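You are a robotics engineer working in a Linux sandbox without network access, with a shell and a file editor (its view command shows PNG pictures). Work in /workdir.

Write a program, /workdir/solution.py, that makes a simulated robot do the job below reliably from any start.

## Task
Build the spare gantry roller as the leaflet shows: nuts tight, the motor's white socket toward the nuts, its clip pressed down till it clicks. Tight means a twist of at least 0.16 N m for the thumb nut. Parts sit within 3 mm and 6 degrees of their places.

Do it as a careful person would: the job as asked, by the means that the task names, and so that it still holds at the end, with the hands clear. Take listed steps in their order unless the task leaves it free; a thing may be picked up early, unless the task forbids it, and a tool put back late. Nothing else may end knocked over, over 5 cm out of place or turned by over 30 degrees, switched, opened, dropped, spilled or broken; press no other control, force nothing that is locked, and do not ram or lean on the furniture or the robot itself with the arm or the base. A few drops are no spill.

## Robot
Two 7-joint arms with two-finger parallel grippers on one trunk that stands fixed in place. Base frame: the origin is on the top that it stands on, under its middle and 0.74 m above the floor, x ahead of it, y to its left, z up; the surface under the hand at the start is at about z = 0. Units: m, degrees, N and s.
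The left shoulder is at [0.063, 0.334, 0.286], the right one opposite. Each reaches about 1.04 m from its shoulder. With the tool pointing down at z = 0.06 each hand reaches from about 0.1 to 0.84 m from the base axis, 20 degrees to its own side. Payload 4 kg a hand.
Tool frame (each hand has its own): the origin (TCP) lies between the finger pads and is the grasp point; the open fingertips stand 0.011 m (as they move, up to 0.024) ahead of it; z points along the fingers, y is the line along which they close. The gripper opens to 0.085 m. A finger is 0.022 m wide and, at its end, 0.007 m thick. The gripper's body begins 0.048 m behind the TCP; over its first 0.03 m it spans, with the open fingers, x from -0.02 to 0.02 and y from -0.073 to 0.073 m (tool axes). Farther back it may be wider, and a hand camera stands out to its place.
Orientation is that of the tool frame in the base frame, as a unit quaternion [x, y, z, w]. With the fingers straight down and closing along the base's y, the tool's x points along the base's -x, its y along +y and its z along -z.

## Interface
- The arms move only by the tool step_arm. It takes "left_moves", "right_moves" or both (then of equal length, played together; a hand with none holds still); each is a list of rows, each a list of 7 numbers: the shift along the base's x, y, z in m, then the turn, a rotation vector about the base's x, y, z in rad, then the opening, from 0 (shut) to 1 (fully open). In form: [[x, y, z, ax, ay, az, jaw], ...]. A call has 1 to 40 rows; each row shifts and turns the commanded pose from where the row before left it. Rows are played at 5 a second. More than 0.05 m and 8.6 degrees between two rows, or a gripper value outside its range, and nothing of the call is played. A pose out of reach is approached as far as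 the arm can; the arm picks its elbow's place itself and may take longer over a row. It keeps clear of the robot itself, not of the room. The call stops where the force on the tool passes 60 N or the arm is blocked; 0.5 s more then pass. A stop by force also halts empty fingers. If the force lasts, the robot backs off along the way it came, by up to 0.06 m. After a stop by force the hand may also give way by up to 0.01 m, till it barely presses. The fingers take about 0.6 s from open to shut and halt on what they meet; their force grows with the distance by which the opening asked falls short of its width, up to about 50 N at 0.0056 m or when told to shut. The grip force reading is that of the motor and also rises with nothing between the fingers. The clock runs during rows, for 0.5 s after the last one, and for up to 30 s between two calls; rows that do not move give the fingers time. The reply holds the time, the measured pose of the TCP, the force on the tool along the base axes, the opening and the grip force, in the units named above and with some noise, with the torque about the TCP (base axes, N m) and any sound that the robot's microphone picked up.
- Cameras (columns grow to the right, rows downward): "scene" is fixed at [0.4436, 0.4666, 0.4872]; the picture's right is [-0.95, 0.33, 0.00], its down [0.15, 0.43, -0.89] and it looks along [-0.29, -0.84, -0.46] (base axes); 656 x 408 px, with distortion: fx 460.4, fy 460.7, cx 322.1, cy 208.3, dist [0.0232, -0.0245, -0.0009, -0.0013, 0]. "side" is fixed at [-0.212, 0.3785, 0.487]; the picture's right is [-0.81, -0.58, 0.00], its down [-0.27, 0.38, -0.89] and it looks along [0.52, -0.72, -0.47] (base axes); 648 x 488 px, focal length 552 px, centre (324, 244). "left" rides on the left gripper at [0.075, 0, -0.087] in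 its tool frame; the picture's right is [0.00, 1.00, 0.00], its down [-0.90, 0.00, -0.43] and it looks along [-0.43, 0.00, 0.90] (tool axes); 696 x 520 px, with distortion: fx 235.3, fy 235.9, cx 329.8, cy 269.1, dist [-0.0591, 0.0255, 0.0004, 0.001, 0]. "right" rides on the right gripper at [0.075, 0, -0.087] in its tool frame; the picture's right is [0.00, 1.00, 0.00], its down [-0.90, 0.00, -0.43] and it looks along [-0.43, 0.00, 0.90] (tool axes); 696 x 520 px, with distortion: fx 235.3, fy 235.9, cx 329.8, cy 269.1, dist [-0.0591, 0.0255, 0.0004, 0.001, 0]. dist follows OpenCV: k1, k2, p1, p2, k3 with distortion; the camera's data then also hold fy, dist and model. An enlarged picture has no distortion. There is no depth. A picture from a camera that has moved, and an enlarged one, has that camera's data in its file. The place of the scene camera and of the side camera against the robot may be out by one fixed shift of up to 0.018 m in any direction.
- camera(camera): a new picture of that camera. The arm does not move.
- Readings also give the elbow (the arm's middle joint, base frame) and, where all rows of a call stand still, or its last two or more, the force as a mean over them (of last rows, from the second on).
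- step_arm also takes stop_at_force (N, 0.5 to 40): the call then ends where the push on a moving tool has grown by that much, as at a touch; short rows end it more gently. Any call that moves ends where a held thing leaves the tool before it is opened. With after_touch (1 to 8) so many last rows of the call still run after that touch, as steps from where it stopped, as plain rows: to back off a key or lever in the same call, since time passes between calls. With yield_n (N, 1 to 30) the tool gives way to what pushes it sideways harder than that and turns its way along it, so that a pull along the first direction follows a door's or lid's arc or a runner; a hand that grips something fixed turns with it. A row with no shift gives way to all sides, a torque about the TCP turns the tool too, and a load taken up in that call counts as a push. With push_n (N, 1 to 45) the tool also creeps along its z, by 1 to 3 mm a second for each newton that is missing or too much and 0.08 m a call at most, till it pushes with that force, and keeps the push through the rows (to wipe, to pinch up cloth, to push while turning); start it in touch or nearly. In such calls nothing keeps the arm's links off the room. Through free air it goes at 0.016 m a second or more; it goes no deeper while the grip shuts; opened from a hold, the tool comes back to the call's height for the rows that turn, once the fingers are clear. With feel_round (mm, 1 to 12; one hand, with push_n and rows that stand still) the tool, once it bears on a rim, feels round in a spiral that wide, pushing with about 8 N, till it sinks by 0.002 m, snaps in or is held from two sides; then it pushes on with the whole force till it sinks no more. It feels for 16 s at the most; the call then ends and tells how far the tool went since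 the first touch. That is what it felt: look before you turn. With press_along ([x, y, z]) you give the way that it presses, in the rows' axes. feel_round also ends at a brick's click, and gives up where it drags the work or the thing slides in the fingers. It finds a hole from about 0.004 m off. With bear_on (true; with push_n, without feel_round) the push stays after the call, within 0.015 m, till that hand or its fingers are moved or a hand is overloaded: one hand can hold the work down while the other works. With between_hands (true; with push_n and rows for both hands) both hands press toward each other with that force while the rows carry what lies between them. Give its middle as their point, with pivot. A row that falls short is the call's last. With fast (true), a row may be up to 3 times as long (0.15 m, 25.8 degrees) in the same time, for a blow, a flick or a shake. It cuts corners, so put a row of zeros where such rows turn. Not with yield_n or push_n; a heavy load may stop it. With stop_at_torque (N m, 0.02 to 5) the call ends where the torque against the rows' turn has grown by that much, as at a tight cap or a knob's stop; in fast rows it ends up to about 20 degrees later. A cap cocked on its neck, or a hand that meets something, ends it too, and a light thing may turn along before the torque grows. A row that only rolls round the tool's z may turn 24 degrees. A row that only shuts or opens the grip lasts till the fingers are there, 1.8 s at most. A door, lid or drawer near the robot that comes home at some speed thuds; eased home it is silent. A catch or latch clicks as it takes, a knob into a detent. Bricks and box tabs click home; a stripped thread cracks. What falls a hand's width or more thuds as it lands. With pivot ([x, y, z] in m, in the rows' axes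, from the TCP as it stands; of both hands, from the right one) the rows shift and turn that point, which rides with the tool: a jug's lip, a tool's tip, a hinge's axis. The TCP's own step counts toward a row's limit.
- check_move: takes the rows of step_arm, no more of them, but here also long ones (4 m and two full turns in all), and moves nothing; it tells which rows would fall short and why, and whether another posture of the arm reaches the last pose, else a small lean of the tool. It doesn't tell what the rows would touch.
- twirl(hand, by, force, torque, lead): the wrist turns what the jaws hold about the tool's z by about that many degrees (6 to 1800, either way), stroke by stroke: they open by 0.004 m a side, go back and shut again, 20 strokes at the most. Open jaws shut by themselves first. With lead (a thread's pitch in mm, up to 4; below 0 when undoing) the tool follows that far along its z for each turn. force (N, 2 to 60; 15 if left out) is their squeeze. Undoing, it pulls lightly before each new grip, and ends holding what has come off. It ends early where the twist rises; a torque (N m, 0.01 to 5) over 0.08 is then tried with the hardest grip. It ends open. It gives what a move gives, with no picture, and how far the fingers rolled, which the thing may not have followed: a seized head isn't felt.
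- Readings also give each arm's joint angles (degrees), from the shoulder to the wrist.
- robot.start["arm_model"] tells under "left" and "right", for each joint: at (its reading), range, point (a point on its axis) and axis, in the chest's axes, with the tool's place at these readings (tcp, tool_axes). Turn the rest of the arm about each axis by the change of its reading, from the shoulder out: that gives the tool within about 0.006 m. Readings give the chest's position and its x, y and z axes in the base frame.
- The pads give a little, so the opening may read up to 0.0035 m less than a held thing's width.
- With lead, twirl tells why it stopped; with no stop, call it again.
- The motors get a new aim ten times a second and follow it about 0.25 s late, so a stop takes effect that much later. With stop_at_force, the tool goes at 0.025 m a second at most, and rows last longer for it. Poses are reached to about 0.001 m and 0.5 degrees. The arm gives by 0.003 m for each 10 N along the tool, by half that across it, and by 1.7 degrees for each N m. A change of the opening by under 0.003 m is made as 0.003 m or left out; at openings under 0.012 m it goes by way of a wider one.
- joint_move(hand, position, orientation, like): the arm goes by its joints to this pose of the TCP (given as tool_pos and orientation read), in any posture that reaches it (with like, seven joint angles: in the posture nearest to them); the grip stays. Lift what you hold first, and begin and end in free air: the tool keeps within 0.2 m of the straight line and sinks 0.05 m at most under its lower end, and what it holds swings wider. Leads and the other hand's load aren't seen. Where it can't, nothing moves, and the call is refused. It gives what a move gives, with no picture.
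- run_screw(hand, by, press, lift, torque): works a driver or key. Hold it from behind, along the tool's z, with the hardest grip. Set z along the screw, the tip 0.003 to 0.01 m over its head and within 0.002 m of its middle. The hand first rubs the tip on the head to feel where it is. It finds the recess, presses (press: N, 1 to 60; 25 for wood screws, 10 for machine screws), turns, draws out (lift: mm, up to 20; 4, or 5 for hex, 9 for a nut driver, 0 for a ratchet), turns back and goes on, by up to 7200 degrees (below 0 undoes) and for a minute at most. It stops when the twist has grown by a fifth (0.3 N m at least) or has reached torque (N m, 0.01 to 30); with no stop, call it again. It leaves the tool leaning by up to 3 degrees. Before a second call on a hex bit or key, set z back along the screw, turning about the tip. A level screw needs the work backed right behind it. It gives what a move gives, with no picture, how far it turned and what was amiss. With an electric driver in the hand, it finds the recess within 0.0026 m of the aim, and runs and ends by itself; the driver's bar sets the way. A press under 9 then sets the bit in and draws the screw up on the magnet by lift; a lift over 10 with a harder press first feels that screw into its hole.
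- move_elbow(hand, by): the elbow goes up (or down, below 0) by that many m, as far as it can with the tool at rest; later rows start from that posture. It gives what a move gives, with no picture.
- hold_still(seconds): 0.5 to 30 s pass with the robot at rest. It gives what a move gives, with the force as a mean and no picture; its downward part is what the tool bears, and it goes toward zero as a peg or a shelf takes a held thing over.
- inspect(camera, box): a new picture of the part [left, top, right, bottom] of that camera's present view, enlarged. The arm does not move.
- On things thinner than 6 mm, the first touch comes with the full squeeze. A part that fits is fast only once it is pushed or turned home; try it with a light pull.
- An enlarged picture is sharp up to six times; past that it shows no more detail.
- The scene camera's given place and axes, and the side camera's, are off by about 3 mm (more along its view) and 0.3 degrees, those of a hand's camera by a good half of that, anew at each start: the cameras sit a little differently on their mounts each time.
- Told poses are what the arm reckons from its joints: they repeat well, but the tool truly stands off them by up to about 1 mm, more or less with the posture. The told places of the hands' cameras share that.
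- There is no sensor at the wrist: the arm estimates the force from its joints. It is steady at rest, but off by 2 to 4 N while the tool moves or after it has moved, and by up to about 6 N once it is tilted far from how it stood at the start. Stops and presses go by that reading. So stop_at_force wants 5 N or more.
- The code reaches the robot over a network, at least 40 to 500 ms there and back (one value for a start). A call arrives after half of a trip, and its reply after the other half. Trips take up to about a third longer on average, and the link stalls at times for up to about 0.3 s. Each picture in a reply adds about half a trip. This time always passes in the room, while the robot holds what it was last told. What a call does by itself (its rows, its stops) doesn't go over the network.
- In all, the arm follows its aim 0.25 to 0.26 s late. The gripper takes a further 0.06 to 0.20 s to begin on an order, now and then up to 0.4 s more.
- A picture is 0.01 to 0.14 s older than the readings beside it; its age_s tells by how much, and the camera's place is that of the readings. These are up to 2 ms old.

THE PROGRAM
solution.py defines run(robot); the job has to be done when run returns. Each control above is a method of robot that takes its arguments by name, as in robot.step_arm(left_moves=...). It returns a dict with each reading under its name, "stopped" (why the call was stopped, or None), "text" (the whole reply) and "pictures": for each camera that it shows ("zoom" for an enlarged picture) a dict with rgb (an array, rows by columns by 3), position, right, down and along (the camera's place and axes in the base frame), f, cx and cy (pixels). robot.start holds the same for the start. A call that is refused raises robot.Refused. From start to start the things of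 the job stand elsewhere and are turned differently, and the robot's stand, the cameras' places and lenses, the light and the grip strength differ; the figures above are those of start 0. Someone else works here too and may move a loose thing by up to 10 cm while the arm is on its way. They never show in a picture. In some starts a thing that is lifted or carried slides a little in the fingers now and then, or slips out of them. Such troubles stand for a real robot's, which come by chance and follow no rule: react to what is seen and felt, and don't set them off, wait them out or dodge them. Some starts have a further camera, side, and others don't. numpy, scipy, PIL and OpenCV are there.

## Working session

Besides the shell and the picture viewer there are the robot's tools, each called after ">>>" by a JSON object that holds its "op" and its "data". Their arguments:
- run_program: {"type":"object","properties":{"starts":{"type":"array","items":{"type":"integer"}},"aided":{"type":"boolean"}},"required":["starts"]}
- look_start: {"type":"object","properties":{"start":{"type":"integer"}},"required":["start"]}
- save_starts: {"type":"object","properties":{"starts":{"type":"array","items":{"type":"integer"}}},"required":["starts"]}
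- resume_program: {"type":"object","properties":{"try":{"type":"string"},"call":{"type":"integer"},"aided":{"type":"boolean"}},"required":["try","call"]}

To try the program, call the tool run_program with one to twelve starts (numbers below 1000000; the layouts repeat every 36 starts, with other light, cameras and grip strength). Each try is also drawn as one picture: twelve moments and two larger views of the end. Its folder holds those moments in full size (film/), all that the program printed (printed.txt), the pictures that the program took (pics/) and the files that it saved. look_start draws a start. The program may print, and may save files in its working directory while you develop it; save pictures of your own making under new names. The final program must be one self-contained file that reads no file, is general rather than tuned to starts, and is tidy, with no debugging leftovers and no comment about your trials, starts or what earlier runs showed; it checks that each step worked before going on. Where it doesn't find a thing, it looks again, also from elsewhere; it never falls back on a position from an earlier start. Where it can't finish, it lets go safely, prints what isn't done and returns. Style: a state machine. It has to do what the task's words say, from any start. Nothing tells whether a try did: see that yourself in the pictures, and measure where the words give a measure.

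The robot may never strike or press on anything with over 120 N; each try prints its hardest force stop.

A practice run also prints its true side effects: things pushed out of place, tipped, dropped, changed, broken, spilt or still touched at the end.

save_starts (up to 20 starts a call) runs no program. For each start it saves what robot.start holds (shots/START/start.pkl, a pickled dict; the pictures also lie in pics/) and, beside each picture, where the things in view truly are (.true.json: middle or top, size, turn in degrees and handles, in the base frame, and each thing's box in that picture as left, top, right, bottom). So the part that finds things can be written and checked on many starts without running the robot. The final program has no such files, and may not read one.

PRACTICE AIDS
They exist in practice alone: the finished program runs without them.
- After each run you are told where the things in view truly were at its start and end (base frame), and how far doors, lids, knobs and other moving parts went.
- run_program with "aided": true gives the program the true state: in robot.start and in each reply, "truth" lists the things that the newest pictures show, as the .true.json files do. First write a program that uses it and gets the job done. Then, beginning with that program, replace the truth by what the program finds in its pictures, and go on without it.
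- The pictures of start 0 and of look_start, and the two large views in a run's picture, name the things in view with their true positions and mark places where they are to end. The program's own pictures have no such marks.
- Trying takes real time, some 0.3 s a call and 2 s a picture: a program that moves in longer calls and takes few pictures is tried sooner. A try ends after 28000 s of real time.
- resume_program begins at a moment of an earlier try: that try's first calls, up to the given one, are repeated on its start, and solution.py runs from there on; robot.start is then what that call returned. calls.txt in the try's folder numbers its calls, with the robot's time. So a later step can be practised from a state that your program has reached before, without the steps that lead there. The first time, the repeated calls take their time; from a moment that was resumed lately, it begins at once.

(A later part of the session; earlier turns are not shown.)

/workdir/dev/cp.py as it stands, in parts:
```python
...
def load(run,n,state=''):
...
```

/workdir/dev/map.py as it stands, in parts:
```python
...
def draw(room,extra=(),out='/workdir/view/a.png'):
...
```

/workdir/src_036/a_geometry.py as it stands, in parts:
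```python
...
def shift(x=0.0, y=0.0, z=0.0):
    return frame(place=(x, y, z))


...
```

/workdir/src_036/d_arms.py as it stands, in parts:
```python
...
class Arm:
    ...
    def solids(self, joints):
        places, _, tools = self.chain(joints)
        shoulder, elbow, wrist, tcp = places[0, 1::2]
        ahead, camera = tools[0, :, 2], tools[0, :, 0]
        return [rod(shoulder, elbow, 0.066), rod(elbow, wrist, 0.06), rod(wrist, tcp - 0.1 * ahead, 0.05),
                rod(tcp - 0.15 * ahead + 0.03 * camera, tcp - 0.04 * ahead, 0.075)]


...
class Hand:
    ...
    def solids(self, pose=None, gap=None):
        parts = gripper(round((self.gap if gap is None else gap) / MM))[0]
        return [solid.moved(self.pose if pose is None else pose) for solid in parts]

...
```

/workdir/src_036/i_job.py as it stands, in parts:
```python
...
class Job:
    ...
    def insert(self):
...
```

```bash
cd /workdir; cat src/d_arms.py
```

```text
# ---------------------------------------------------------------- the robot

class Trouble(Exception):
    """A step did not work out."""


class Refusal(Trouble):
    """The robot would not make a move."""


FULL_GAP = 0.0853
POINT_DOWN = np.diag([-1.0, 1, -1, 1])
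CAMERA = shift(0.075, 0, -0.087) @ turn("y", -25.46) @ turn("z", 90)    # in the tool's frame, as built
STAR = unit(np.array([way for way in itertools.product((-1.0, 0, 1), repeat=3) if any(way)]))
WRIST_BALLS = np.array(
    [(0, 0, z, 44) for z in (-112, -135, -160, -190, -220, -250, -280)] + [(-41, 0, z, 19) for z in (-86, -101, -116)]
    + [(81, 0, -97, 24), (55, 0, -100, 18)] + [(58, y, z, 27) for y in (-26, 0, 26) for z in (-140, -165)]) * MM


def fingertip(gap):
    """How far the fingertips stand ahead of the TCP."""
    return 0.011 + 0.93 * (np.sqrt(0.057 ** 2 - (gap / 2 - 0.005) ** 2) - 0.0429)


@functools.lru_cache(maxsize=None)
def gripper(gap_mm):
    """The gripper at an opening, in the tool frame: as solids and as balls (x, y, z, radius)."""
    inner, tip, link = gap_mm / 2, fingertip(gap_mm * MM) / MM, 62 + 11 * gap_mm / 85
    sections = np.array([(11, inner, inner + 7, tip), (11, inner, inner + 7, tip - 5),
                         (11, inner, inner + 12, tip - 7), (11, inner, inner + 18, tip - 34),
                         (15, inner + 2, inner + 28, tip - 42), (19, 8, link, -65), (19, 0, link, -90)])
    solids, balls = [box(-20, 20, -40, 40, -92, -48)], [WRIST_BALLS]
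    for side, (lower, upper) in itertools.product((1, -1), zip(sections, sections[1:])):
        ends = [raised(rectangle(-half, half, y0, y1), z) * (1, side, 1) * MM for half, y0, y1, z in (lower, upper)]
        solids.append(Solid(np.vstack(ends)))
        spacing, radius = (6, 0) if upper[3] > tip - 35 else (14, 2 * MM)
        for share in np.arange(0, 1, 1 / np.ceil((lower[3] - upper[3]) / spacing / 1.5)):
            corners = ends[0] + share * (ends[1] - ends[0])
            for a, b in zip(corners, np.roll(corners, 1, 0)):
                points = np.linspace(a, b, int(np.ceil(norm(b - a) / MM / spacing)), endpoint=False)
                balls.append(raised(points, radius))
    return solids, np.vstack(balls)


def rod(start, end, radius):
    return Solid(np.vstack([start + radius * STAR, end + radius * STAR]))


def turns(axis, angles):
    skew = np.cross(np.eye(3), axis)
    angles = np.asarray(angles)[..., None, None]
    return np.eye(3) + np.sin(angles) * skew + (1 - np.cos(angles)) * (skew @ skew)


class Arm:
    """The kinematics of one arm. Joint angles are in degrees, one posture to a row."""

    def __init__(self, model, chest):
        points = np.array([*model["point"], model["tcp"]]) + chest
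        axes, tool = unit(np.array(model["axis"], float)), np.array(model["tool_axes"]).T
        for j, angle in enumerate(model["at"]):
            back = turns(axes[j], -angle * DEG)
            points[j + 1:] = (points[j + 1:] - points[j]) @ back.T + points[j]
            axes[j + 1:] = axes[j + 1:] @ back.T
            tool = back @ tool
        self.points, self.axes, self.tool = points, axes.round(), tool.round()
        self.limits = np.array(model["range"])
        self.shoulder = np.array([*points[0, :2], points[1, 2]])
        self.upper, self.fore, self.wrist = np.diff(points[1::2, 2])

    def chain(self, joints):
        """The joints' places with the TCP last, the joints' axes, and the tool's axes."""
        joints = np.atleast_2d(joints) * DEG
        spin, places, axes = np.eye(3), [np.tile(self.points[0], (len(joints), 1))], []
        for j in range(7):
            spin = spin @ turns(self.axes[j], joints[:, j])
            axes.append(spin @ self.axes[j])
            places.append(places[-1] + spin @ (self.points[j + 1] - self.points[j]))
        return np.stack(places, 1), np.stack(axes, 1), spin @ self.tool

    def tool_pose(self, joints):
        places, _, tools = self.chain(joints)
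        return frame(tools[0], places[0, 7])

    def solve(self, joints, pose):
        """The postures nearest to the given ones that reach the pose, and whether they do."""
        for _ in range(5):
            places, axes, tools = self.chain(joints)
            spin = Rotation.from_matrix(pose[:3, :3] @ tools.transpose(0, 2, 1)).as_rotvec()
            error = np.c_[pose[:3, 3] - places[:, 7], spin]
            rates = np.concatenate([np.cross(axes, places[:, 7:] - places[:, :7]), axes], 2)
            normal = rates.transpose(0, 2, 1) @ rates + 1e-5 * np.eye(6)
            joints = joints + (rates @ np.linalg.solve(normal, error[..., None]))[..., 0] / DEG
        return joints, norm(error) < 2e-3

    def postures(self, pose, swivels=np.arange(-60, 61, 12.0)):
        """Elbow-up postures for the pose, and how far each swings the elbow aside."""
        span = pose[:3, 3] - pose[:3, 2] * self.wrist - self.shoulder
        length, along = norm(span), unit(span)
        if not self.upper - self.fore + 0.01 < length < self.upper + self.fore - 0.012:
            return np.zeros((0, 7)), np.zeros(0)
        ahead = (self.upper ** 2 - self.fore ** 2 + length ** 2) / (2 * length)
        side = unit(np.cross((0, 0, 1), along))
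        aside = np.outer(np.cos(swivels * DEG), np.cross(along, side)) + np.outer(np.sin(swivels * DEG), side)
        elbows = np.tile(ahead * along + np.sqrt(self.upper ** 2 - ahead ** 2) * aside, (2, 1))
        lean = np.repeat((1, -1), len(swivels))
        y_axis, z_axis = np.eye(3)[1:]
        first = np.arctan2(lean * elbows[:, 1], lean * elbows[:, 0])
        second = lean * np.arccos(np.clip(elbows[:, 2] / self.upper, -1, 1))
        spin = turns(z_axis, first) @ turns(y_axis, second)
        fore = np.einsum("nji,nj->ni", spin, span - elbows)
        third, fourth = np.arctan2(fore[:, 1], fore[:, 0]), np.arccos(np.clip(fore[:, 2] / self.fore, -1, 1))
        rest = (spin @ turns(z_axis, third) @ turns(y_axis, fourth)).transpose(0, 2, 1) @ pose[:3, :3] @ self.tool.T
        joints = np.c_[first, second, third, fourth, np.arctan2(rest[:, 1, 2], rest[:, 0, 2]),
                       np.arccos(np.clip(rest[:, 2, 2], -1, 1)), np.arctan2(rest[:, 2, 1], -rest[:, 2, 0])]
        joints, reached = self.solve(joints / DEG * self.axes.sum(1), pose)
        keep = reached & (self.slack(joints) > 1.5) & (abs(joints[:, 2]) < 120)
        return joints[keep], abs(np.tile(swivels, 2))[keep]

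    def rolled(self, joints, pose, rolls):
        """The postures that the arm picks by itself while the tool rolls from the pose through these angles."""
        postures = [joints[None]]
        for roll in rolls:
            postures.append(self.solve(postures[-1], pose @ turn("z", roll))[0])
        return np.vstack(postures)[1:]

    def slack(self, joints, margins=0):
        return (np.minimum(joints - self.limits[:, 0], self.limits[:, 1] - joints) - margins).min(-1)

    def balls(self, joints, tool_balls):
        """Centres and radii of balls that cover the links and the given balls of the tool."""
        places, _, tools = self.chain(joints)
        links = [places[:, a] + share * (places[:, b] - places[:, a])
                 for a, b, shares in ((1, 3, (0.45, 0.6, 0.75, 0.88, 1)), (3, 5, (0.17, 0.34, 0.5, 0.67, 0.84, 1)))
                 for share in shares]
        held = tool_balls[:, :3] @ tools.transpose(0, 2, 1) + places[:, 7:]
        radii = np.r_[0.06, 0.06, 0.064, 0.07, 0.075, 0.07, 0.06, 0.055, 0.055, 0.06, 0.062, tool_balls[:, 3]]
        return np.concatenate([np.stack(links, 1), held], 1), radii

    def solids(self, joints):
        places, _, tools = self.chain(joints)
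        shoulder, elbow, wrist, tcp = places[0, 1::2]
        ahead, camera = tools[0, :, 2], tools[0, :, 0]
        return [rod(shoulder, elbow, 0.066), rod(elbow, wrist, 0.06), rod(wrist, tcp - 0.1 * ahead, 0.05),
                rod(tcp - 0.15 * ahead + 0.03 * camera, tcp - 0.04 * ahead, 0.075)]


class Link:
    """The line to the robot, with its latest readings."""

    def __init__(self, robot):
        self.robot, self.readings = robot, dict(robot.start)
        self.clicked = False    # whether a catch has been heard to take

    def call(self, control, **arguments):
        try:
            reply = getattr(self.robot, control)(**arguments)
        except self.robot.Refused as refusal:
            raise Refusal(f"{control} was refused: {refusal}") from refusal
        self.readings.update(reply)
        self.clicked |= bool(re.search("heard:.*(snap|click)", reply["text"]))
        return reply


class Hand:
    """One arm with its gripper and its camera."""

    def __init__(self, name, link):
        self.name, self.link = name, link
        start = link.robot.start
        self.arm = Arm(start["arm_model"][name], np.array(start["chest position"]))
        self.jaw = min(1.0, self.gap / FULL_GAP)
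        self.first_view = View(start["pictures"][name], blockers=self.solids())
        self.offset = step_between(self.first_view.pose, self.pose @ CAMERA)    # of the camera's told places
        self.camera, self.calibrated = CAMERA, False
        self.order = self.pose    # the pose last commanded, from which further rows count

    def reading(self, name):
        return np.array(self.link.readings[f"{self.name}_{name}"], float)

    @property
    def pose(self):
        return frame(Rotation.from_quat(self.reading("orientation")).as_matrix(), self.reading("tool_pos"))

    @property
    def joints(self):
        return self.reading("joint angles")

    @property
    def gap(self):
        return float(self.reading("finger_gap"))

    def solids(self, pose=None, gap=None):
        parts = gripper(round((self.gap if gap is None else gap) / MM))[0]
        return [solid.moved(self.pose if pose is None else pose) for solid in parts]

    def rows(self, start, goal, pace):
        step = step_between(start, goal)
        count = int(np.ceil(max(norm(step[:3]) / pace, norm(step[3:]) / (8.1 * DEG), 1)))
        return [[*map(float, step / count), self.jaw]] * count

    def play(self, rows, **options):
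        """Plays rows; returns the first reply that tells of a stop, or else the last."""
        for first in range(0, len(rows), 40):
            batch = rows[first:first + 40]
            reply = self.link.call("step_arm", **{self.name + "_moves": batch}, **options)
            path = list(itertools.accumulate(np.repeat(np.array(batch)[:, :6] / 10, 10, 0), nudged, initial=self.order))
            if reply["stopped"]:
                nearest = min(path, key=lambda pose: norm(step_between(pose, self.pose) * (1, 1, 1, 0.1, 0.1, 0.1)))
                self.order = nearest if "row's line" in reply["stopped"] else self.pose
                break
            self.order = self.pose if "push_n" in options else path[-1]
        return reply

    def still(self, count):
        return [[0.0] * 6 + [self.jaw]] * count

    def jaws(self, gap):
        """The row that brings the fingers to a gap, which later rows then keep."""
        self.jaw = float(np.clip(gap / FULL_GAP, 0, 1))
        return self.still(1)

    def roll(self, degrees, pace=16):
        """Rows that roll the tool about its z."""
        count = max(int(np.ceil(abs(degrees) / pace)), 1)
        return [[0.0] * 3 + [*map(float, self.order[:3, 2] * degrees * DEG / count), self.jaw]] * count

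    def through(self, legs):
        poses = [self.order] + [pose for pose, _ in legs]
        return [row for start, (goal, pace) in zip(poses, legs) for row in self.rows(start, goal, pace)]

    def check(self, reply):
        if reply["stopped"]:
            raise Trouble(f"the {self.name} arm was stopped: {reply['stopped']}")

    def move(self, *legs):
        """Moves straight through (pose, metres per row) legs."""
        self.check(self.play(self.through(legs)))

    def feel(self, *legs, force=6):
        """Moves likewise, but slowly and only up to a touch; tells whether there was one."""
        reply = self.play(self.through(legs) + self.still(1), stop_at_force=force)
        if "as much as was asked" in (reply["stopped"] or ""):
            return True
        self.check(reply)
        if norm(step_between(self.order, self.pose)[:3]) > 5 * MM:
            raise Trouble(f"the {self.name} arm fell short")
        return False

    def set_gap(self, gap):
        self.play(self.jaws(gap) + self.still(1))

    def swing(self, pose, joints):
        reply = self.link.call("joint_move", hand=self.name, position=pose[:3, 3].tolist(), like=joints.tolist(),
                               orientation=Rotation.from_matrix(pose[:3, :3]).as_quat().tolist())
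        self.order = self.pose if reply["stopped"] else pose
        self.check(reply)

    def settle(self):
        self.link.call("hold_still", seconds=0.5)

    def viewpoint(self, pose):
        """The camera as it would stand at a pose of the tool, for planning a picture."""
        view = copy.copy(self.first_view)
        view.pose = pose @ self.camera
        return view

    def window(self, points):
        """The box, shaped like the picture and at least a sixth of it, that holds the points."""
        view = self.viewpoint(self.pose)
        pixels = view.project(points)
        half = view.size * np.clip((np.ptp(pixels, axis=0) / view.size).max(), 1 / 6, 1) / 2
        middle = np.clip((pixels.min(0) + pixels.max(0)) / 2, half, view.size - half)
        return np.r_[middle - half, middle + half]

    def picture(self, window=None, blockers=()):
        if window is None:
            picture = self.link.call("camera", camera=self.name)["pictures"][self.name]
        else:
            corners = [int(round(value)) for value in window]
            picture = self.link.call("inspect", camera=self.name, box=corners)["pictures"]["zoom"]
        view = View(picture, self.first_view.bench, [*self.solids(), *blockers])
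        view.pose = nudged(view.pose, self.offset) @ inverse(CAMERA) @ self.camera
        return view
```

```bash
cd /workdir; ls runs/036_start148/pics | grep -E "^(41[0-9]|42[0-9]|40[0-9])"; ls runs/036_start148/film; cat dev/p.sh; cat dev/map.py | head -40; cat dev/cp.py
```

```text
00_0s.png
01_46s.png
02_74s.png
03_109s.png
04_173s.png
05_245s.png
06_311s.png
07_438s.png
08_602s.png
09_785s.png
10_875s.png
11_999s.png
#!/bin/bash
# p.sh RUN A B : log between calls A and B
f=$(ls -d /workdir/runs/$1* | head -1)/log.txt
awk -v a="#$2 " -v b="#$3 " 'index($0,a)==1{s=1} s{print substr($0,1,330)} index($0,b)==1{exit}' $f | grep -v "^==" | grep -v " inspect \| camera " | sed 's/ cpu[0-9.]* / /; s/ r[0-9]* / /; s/joint_move was refused: it found no way there; nothing moved//; s/\(\.[0-9][0-9][0-9]\)[0-9]*/\1/g; s/  */ /g; s/; the commanded pose.*//; s/^parts.*/parts/'
from lib import *
from scipy.spatial import ConvexHull
def draw(room,extra=(),out='/workdir/view/a.png'):
    im=np.full((900,1400,3),255,np.uint8)
    px=lambda p:np.c_[700-p[:,1]*900,780-p[:,0]*900].astype(np.int32)
    if room.clutter is not None:
        for p,z in zip(px(room.clutter.data),room.clutter.data[:,2]): cv2.circle(im,tuple(map(int,p)),1,(0,int(z*4000),255),-1)
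    for col,S in (((0,0,0),room.small_things()),((200,0,0),room.tall_things()+room.walls),((0,160,0),extra)):
        for s in S: q=s.corners[:,:2]; cv2.polylines(im,[px(q[ConvexHull(q).vertices])],True,col,1)
    cv2.imwrite(out,im)
"""loads a checkpoint offline"""
import sys,glob,types
sys.path.insert(0,'/workdir/dev')
from lib import *
import lib
def load(run,n,state=''):
    src=open('/workdir/dev/hooks.py').read()
    g=lib.__dict__
    exec(src[src.index('def _named'):src.index('def _save')].replace("and v.__module__ == Job.__module__","and v.__module__ == Job.__module__"),g)
    import pickle,io,zlib
    named=g['_named']()
    robot=types.SimpleNamespace(start={},Refused=Exception)
    class U(pickle.Unpickler):
        def persistent_load(s,k): return {'robot':robot,'none':None,'dict':{}}[k[0]] if len(k)==1 else named[k]
    f=sorted(glob.glob(f'/workdir/runs/{run}*/cp_{n}_{state}*.z'))[0]
    job,state,n=U(io.BytesIO(zlib.decompress(open(f,'rb').read()))).load()
    job.room.__dict__.setdefault('tried',[])
    return job
```

```bash
cd /workdir; ls runs/036_start148/pics | tail -30 | tr '\n' ' '; cat > /tmp/a.py <<'E'
import sys; sys.path.insert(0,'/workdir/dev')
from cp import *
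import map as M
job=load('036_start148',415,'aim')
h=job.hand
tool=job.plan.place.tool
print(tool.round(3))
M.draw(job.room, h.solids(shift(z=0.014)@tool,0.05)+h.arm.solids(np.array([68,45,-3,103,52,15,-72.])))
E
python /tmp/a.py
```

```text
358_zoom.json 358_zoom.png 363_zoom.json 363_zoom.png 364_zoom.json 364_zoom.png 445_zoom.json 445_zoom.png 449_zoom.json 449_zoom.png 454_zoom.json 454_zoom.png 455_zoom.json 455_zoom.png 459_zoom.json 459_zoom.png 461_zoom.json 461_zoom.png 467_zoom.json 467_zoom.png 474_zoom.json 474_zoom.png 479_zoom.json 479_zoom.png 487_zoom.json 487_zoom.png 488_zoom.json 488_zoom.png 501_zoom.json 501_zoom.png [[ 0.641 -0.707  0.299  0.309]
 [-0.641 -0.707 -0.299 -0.198]
 [ 0.423 -0.    -0.906  0.026]
 [ 0.     0.     0.     1.   ]]
```

View /workdir/view/a.png

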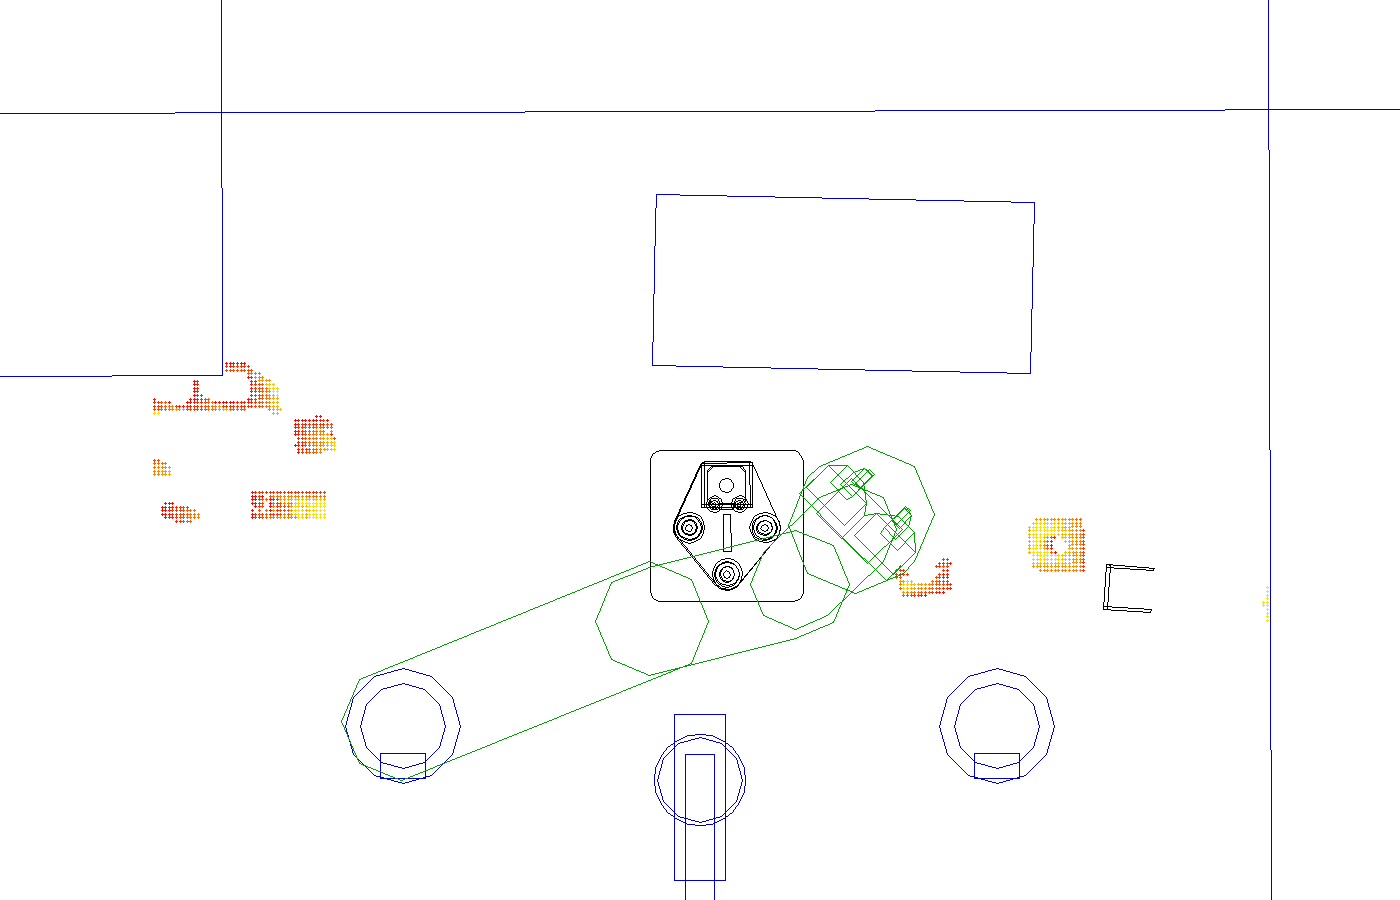

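View /workdir/runs/036_start148/film/11_999s.png

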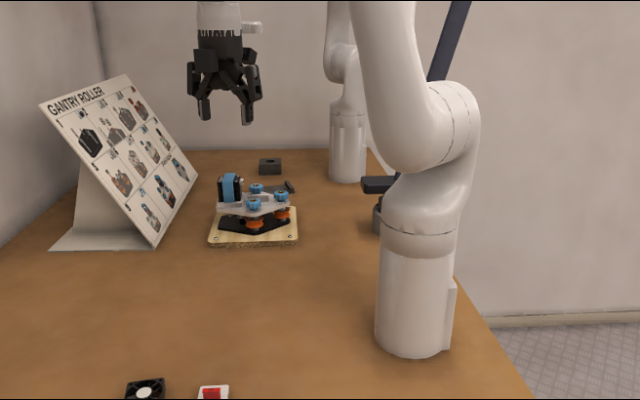

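```bash
cd /workdir; cat dev/mc2.py; cat src/h_lookout.py
```

```text
"""the whole state machine on a kinematic mock, vision stubbed: python dev/mc2.py SEED DROPRATE STARTS.."""
from mc import *
import types,io,contextlib as cl,traceback,lib
class Mock(Fake):
    def step_arm(s,**k):
        j=s.job; h=j.hands['right_moves' in k]; n=h.name; touch=s.state=='insert' and j.plan.to_seat and j.plan.part.shape is NUT
        if touch: k[n+'_moves']=h.rows(h.order,shift(z=NUT_TRAVEL)@j.goal@inverse(j.in_hand),.005)
        r=Fake.step_arm(s,**k); jaw=r[n+'_finger_gap']
        if touch: r['stopped']='as much as was asked'
        if j.plan and h is j.plan.hand and (j.in_hand is not None or j.unfinished==j.revisit) and jaw<j.plan.grip.width:
            r[n+'_finger_gap']=j.plan.grip.width+(s.rng.uniform(-.0006,.0006) if j.unfinished==j.revisit and j.turned>1990 else 0)
        r[n+'_wrist_torque']=[0,0,.3]
        if k.get('push_n',0)>=25: r['text']='heard: snap'
        q=r[n+'_joint angles']
        if h.arm.slack(q)<0: s.notes.append('LIMIT %s %s'%(s.state,q.round()))
        s.check(h,q); return r
    def joint_move(s,hand,position,orientation,like):
        j=s.job; h=j.hands[hand=='right']; r=Fake.joint_move(s,hand,position,orientation,like)
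        for q in np.linspace(h.joints,like,6)[1:]: s.check(h,q)
        if j.in_hand is not None and h is j.plan.hand and s.rng.random()<s.rate:
            s.dropped=(j.plan.part,np.array(position)); r[hand+'_finger_gap']=0; r['stopped']='the held thing left the tool'
        return r
    def check(s,h,q):
        j=s.job; o=j.planner.other(h); c,r=h.arm.balls(q[None],WRIST_BALLS)
        d=(distance_to(o.arm.solids(o.joints),c[0],.2)-r).min()
        if d<0.0: s.notes.append('ARMS %s %.0f'%(s.state,d*1e3))
def whole(n,seed,rate):
    rng=np.random.default_rng(seed*100+n); import mc; mc.Fake=Mock; j=setup(n,rng); f=j.link.robot
    f.rng,f.rate,f.notes,f.state,f.dropped=rng,rate,[],'',None; L=j.lookout; room=j.room; truth=list(room.parts)
    j.planner.dice=np.random.default_rng(seed); ns=types.SimpleNamespace
    def calibrate(hand):
        L.picture=lambda *a,**k: ns(pose=hand.pose@hand.camera)
        keep=lib.search,lib.fit; lib.search=lambda *a:[(1,room.jig)]; lib.fit=lambda *a:ns(support=1,pose=room.jig)
        try: Lookout.calibrate(L,hand)
        finally: lib.search,lib.fit=keep
    L.calibrate=calibrate
    L.locate=lambda h,p: ns(score=1,pose=p.pose)
    L.in_fingers=lambda h,s,i: ns(support=1,pose=i)
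    L.jig_from=lambda h,held: room.jig
    L.shows_seated=lambda h,p,seat: f.dropped is None and rng.random()>.1
    L.on_bolt=lambda *a: 0.0
    def look_around(cells,weights,shapes,height=.35,fallen=False):
        hand,reach=L.station(cells,weights,height); L.take_up(hand); j.planner.travel(hand,reach)
        v=hand.viewpoint(hand.pose); v.blockers=[]; L.stations.append(v.eye); weights[overlooks(v,cells)]*=.1
        if f.dropped:
            p,at=f.dropped; f.dropped=None; sh=p.shape
            for _ in range(200):
                rests=RESTS[sh]+FALLEN[sh]; p.pose=shift(*at[:2]+rng.normal(size=2)*.07)@turn('z',rng.uniform(0,360))@rests[rng.integers(len(rests))]
                local=(inverse(room.jig)@p.pose)[:2,3]
                if room.gauge(p)(outline_balls(sh,p.pose)[None,:,:3],np.zeros(1))[0]>.001 and (local>(-.26,-.55)).all() and (local<(.35,.5)).all(): break
            f.notes.append('drop-%s'%sh.name)
        room.parts+= [p for p in truth if p not in room.parts]
        return []
    L.look_around=look_around
    j.surveyed=True; state=j.survey; lib.map_clutter=lambda v,r:r.clutter
    real=j.work; out=io.StringIO(); count=0
    with cl.redirect_stdout(out):
        while state:
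            f.state=state.__name__; count+=1
            if state==j.give_up: f.notes.append('GAVEUP '+str([xyy(p.pose)+[round(lean_of(p.pose@ON_HEAD))] for p in truth if p.shape is j.todo[0][0] and not p.seated]))
            if state==j.approach and not j.plan.to_seat: f.notes.append('aside-'+j.plan.part.shape.name)
            try:
                try: state=state()
                except Trouble as t:
                    if 'left the tool' not in str(t): f.notes.append('<%s: %s>'%(f.state,t))
                    j.setbacks+=1; state=j.recover if j.setbacks<=PATIENCE else j.give_up
            except Exception: f.notes.append('CRASH '+traceback.format_exc()); break
    notes=[(k,len(list(g))) for k,g in itertools.groupby(f.notes)]
    return ('ok ' if not j.todo else 'FAIL ')+' '.join(k+('*%d'%c if c>1 else '') for k,c in notes)
if __name__=='__main__':
    for n in map(int,sys.argv[3:]):
        t=time.time(); s=whole(n,int(sys.argv[1]),float(sys.argv[2])); print(n,s,'[%.0fs]'%(time.time()-t),flush=True)


# ---------------------------------------------------------------- looking with the hands' cameras

class Lookout:
    """Takes the cameras to where they are needed, and keeps the room's list of parts up to date."""

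    def __init__(self, planner):
        self.room, self.planner, self.hands = planner.room, planner, planner.hands
        self.stations = []

    def picture(self, hand, points=None, window=None):
        idle = self.planner.other(hand)
        window = window if points is None else hand.window(points)
        return hand.picture(window, self.room.tall_things() + idle.arm.solids(idle.joints))

    def close_look(self, hand, shape, pose, margin):
        corners = np.vstack([solid.corners for solid in shape.placed(pose)])
        return self.picture(hand, (corners[:, None] + margin * STAR).reshape(-1, 3))

    def take_up(self, hand, gap=FULL_GAP):
        """Makes the hand the working one."""
        self.planner.working = hand
        if not hand.calibrated:
            self.calibrate(hand)
        if abs(hand.gap - gap) > 0.003:
            hand.set_gap(gap)

    def calibrate(self, hand):
        """Finds how the hand's camera really sits, from looks at the board with only the wrist turned."""
        room, arm, sightings = self.room, hand.arm, []
        corners = carry(room.jig, raised(rectangle(-0.092, 0.096, -0.095, 0.095), 0.012))
        blockers = room.seated_things() + BASE.placed(room.jig)
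        bearing = np.arctan2(*(room.jig[:3, 3] - arm.shoulder)[1::-1]) / DEG
        options = [(abs(lean) + 100 * abs(x), hand, room.jig @ shift(x) @ turn("z", bearing) @ turn("y", lean) @ shift(z=0.2)
                    @ turn("z", yaw) @ POINT_DOWN) for x in (0, -0.02) for lean in (0, 8, -8, -16) for yaw in range(0, 360, 30)]
        posture = self.planner.quickest(options)[1].joints
        for roll in np.sign(posture[6] or 1) * np.array([115, 0, -115, -60, 60]):
            joints = np.r_[posture[:6], roll]
            tool = arm.tool_pose(joints)
            if room.gauge()(*arm.balls(joints, WRIST_BALLS))[0] < 0.01:
                continue
            self.planner.travel(hand, Reach(tool, tool, joints, 0))
            hand.settle()
            view = self.picture(hand, corners)
            guess = search([view], JIG, [room.jig], 0.025, 1.5 * MM, room.seated_things())[0][1]
            found = fit([view], BOARD, guess, leeway(5, 5, 1.5, 2), (4, 2.5, 1.5, 1, 0.6), blockers)
            if found.support > 0.5:
                sightings.append((view.pose, inverse(view.pose) @ found.pose))
            if len(sightings) == 3:
                break
        else:
            raise Trouble(f"the {hand.name} camera does not make out the jig")

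        def misfit(values):
            mount, jig = nudged(np.eye(4), values[:6]), nudged(room.jig, values[6:])
            errors = [step_between(jig, told @ mount @ seen) / leeway(0.2, 0.4, 0.12, 0.1) for told, seen in sightings]
            return np.concatenate([*errors, values / np.r_[leeway(2, 3, 0.2, 0.2), leeway(30, 1, 0.4, 5)]])

        values = least_squares(misfit, np.zeros(12), x_scale=MM).x
        hand.camera, hand.calibrated = hand.camera @ nudged(np.eye(4), values[:6]), True
        room.jig = nudged(room.jig, values[6:] * (1, 1, 0, 0, 0, 1))

    def bench_cells(self, spacing):
        cells = carry(self.room.jig, grid(*WORK_AREA, spacing)).reshape(-1, 3)
        return cells[distance_to(self.room.tall_things() + self.room.walls, cells + (0, 0, 0.005), 0.02) > 0.005]

    def station(self, cells, weights, height):
        """The hand and the reach from which the camera shows most of the weighted cells."""
        options, tall = [], self.room.tall_things()
        for place in carry(self.room.jig, grid((-0.2, -0.42), (0.21, 0.43), 0.1)).reshape(-1, 3):
            for yaw in range(0, 360, 45):
                pose = shift(*place[:2], height) @ turn("z", yaw) @ POINT_DOWN
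                view = self.hands[0].viewpoint(pose)
                view.blockers = [solid.moved(pose) for solid in gripper(85)[0][4:7] + gripper(85)[0][-4:]]
                repeats = sum(norm(view.eye - eye) < 0.08 for eye in self.stations[-6:])
                options.append((weights[overlooks(view, cells, tall)].sum() / (1 + repeats), pose))
        most = max(gain for gain, _ in options)
        return self.planner.quickest([(40 * (1 - gain / most) + self.planner.change_cost(hand), hand, pose)
                              for gain, pose in options for hand in self.hands], tries=30)

    def look_around(self, cells, weights, shapes, height=0.35, fallen=False):
        """Looks for parts from one more place, lowers the weights of the cells seen, and gives the views."""
        hand, reach = self.station(cells, weights, height)
        self.take_up(hand)
        self.planner.travel(hand, reach)
        whole = self.picture(hand)
        learn_bench(whole, self.room.jig)
        hand.first_view.bench = whole.bench
        self.stations.append(whole.eye)
        half = whole.size / 6
        middles = np.stack(np.meshgrid(*np.linspace(half, whole.size - half, 13).T), -1).reshape(-1, 2)
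        covers = (abs(whole.project(cells) - middles[:, None]) < 0.85 * half).all(2) & overlooks(whole, cells)
        least_gain, views = 0.3 * (covers @ weights).max(), [whole]
        plate_on = any(part.seated and part.shape is PLATE for part in self.room.parts)
        while len(views) < 5 and (covers @ weights).max() > least_gain:
            best = (covers @ weights).argmax()
            view = self.picture(hand, window=np.r_[middles[best] - half, middles[best] + half])
            self.room.parts = [part for part in self.room.parts if not (fallen and is_gone(view, part, self.room))]
            for level in [0, 0.014, PLATE_TOP * MM][:1 + fallen * (1 + plate_on)]:
                for part in recognise(view, shapes, self.room, fallen, level):
                    self.room.parts = merged(self.room.parts, part)
            weights[covers[best]] *= 0.1
            self.room.clutter = thinned(self.room.clutter, view)
            view.tones.clear()
            views.append(view)
        return views

    def locate(self, hand, part):
        """A loose part's fit from close by; it may lie higher than was thought, or lean."""
        view = self.close_look(hand, part.shape, part.pose, 0.012)
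        blockers = self.room.small_things(part)
        found = pin_down(view, part.shape, part.pose, 0.008, blockers)
        if found.support < 0.65 or lowest_point(part.shape, part.pose) > 0.004:
            other = loose_fit(view, part.shape, found.pose, blockers, (-13, -5, 0, 5, 12), np.vstack([(0, 0), circle(18, count=5)]))
            if other.score > found.score + 0.05 and lowest_point(part.shape, other.pose) > -2 * MM:
                found = other
        if part.shape in ROUND:
            found.pose = despun(found.pose, part.pose)
        return found

    def in_fingers(self, hand, shape, in_hand):
        """The held part's fit in the tool's frame; it may have slid or turned between the pads."""
        view = self.close_look(hand, shape, hand.pose @ in_hand, 0.008)
        view.pose, view.blockers = hand.camera, hand.solids(np.eye(4))
        play = np.array([4 * MM, 0.2 * MM, 4 * MM, 0.6 * DEG, 8 * DEG, (6 if shape is NUT else 0.4) * DEG])
        spins = [turn("z", yaw) for yaw in (headings(NUT, np.eye(4), 9) if shape is NUT else [0])]
        slides = [shift(x * MM, 0, z * MM) @ shift(z=0.015) @ turn("y", lean) @ shift(z=-0.015)
                  for x, z, lean in itertools.product((-3.5, 0, 3.5), (-2, 1, 6), (-8, 0, 8))]

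        def merit(found):
            change = step_between(in_hand, found.pose)
            return found.score - norm(np.r_[change[:3] / MM, change[4] / DEG]) / 70

        rough = [fit([view], shape, slide @ in_hand @ spin, play, (2.5, 1.5, 1)) for slide, spin in zip(slides, itertools.cycle(spins))]
        starts = [in_hand] + [found.pose for found in sorted(rough, key=merit)[-3:]]
        found = max((fit([view], shape, start @ spin, play, (1.2, 0.8, 0.6, 0.4)) for start in starts for spin in spins), key=merit)
        if shape in ROUND:
            found.pose = despun(found.pose, in_hand)
        return found

    def jig_from(self, hand, held):
        """The jig's pose as the hand's camera has it from here, by the base or by the plate on it."""
        plate = next((part for part in self.room.parts if part.seated and part.shape is PLATE), None)
        shape, offset = (BASE, np.eye(4)) if plate is None else (PLATE, shift(z=PLATE_TOP * MM))
        others = [solid for part in self.room.parts if part.seated and part is not plate for solid in part.solids()]
        view = self.close_look(hand, shape, self.room.jig @ offset, 0.004)
        found = fit([view], shape, self.room.jig @ offset, leeway(2, 1.5, 0.6, 0.6), (2.5, 1.5, 1, 0.6, 0.4), others + held)
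        return found.pose @ inverse(offset) if found.support > 0.4 else self.room.jig

    def shows_seated(self, hand, part, seat):
        view, blockers = self.close_look(hand, part.shape, seat, 0.01), self.room.small_things(part)
        starts = [(seat, 0.003)] + [(shift(*offset * MM) @ seat, 0.001) for offset in circle(2, count=6)]
        fits = (pin_down(view, part.shape, start, reach, blockers) for start, reach in starts)
        bounds = leeway(4, 4, 3, 360 if part.shape in ROUND else 6)
        return any(found.score > 0.5 and (abs(step_between(seat, found.pose)) < bounds).all() for found in fits)

    def on_bolt(self, hand, nut, seat):
        """How far over its seat the nut shows on the bolt, or None."""
        view, blockers = self.close_look(hand, NUT, seat, 0.015), self.room.small_things(nut)
        found = best_of(pin_down(view, NUT, shift(z=rise * MM) @ seat, 0.002, blockers) for rise in range(0, 10, 2))
        return (found.pose - seat)[2, 3] if found.score > 0.5 and norm((found.pose - seat)[:2, 3]) < 0.004 else None

    def on_seat(self, hand, part, seat):
        """Whether a picture shows the part sitting on the seat: from here, or else from other sides."""
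        for _ in range(2):
            if self.shows_seated(hand, part, seat):
                return True
            poses = [shift(*seat[:2, 3], 0.17) @ turn("z", yaw) @ POINT_DOWN for yaw in range(0, 360, 30)]
            self.planner.travel(*self.planner.quickest([(0, hand, pose) for pose in poses if pose[:3, 0] @ hand.pose[:3, 0] < 0.3]))
            hand.settle()
        return self.shows_seated(hand, part, seat)
```

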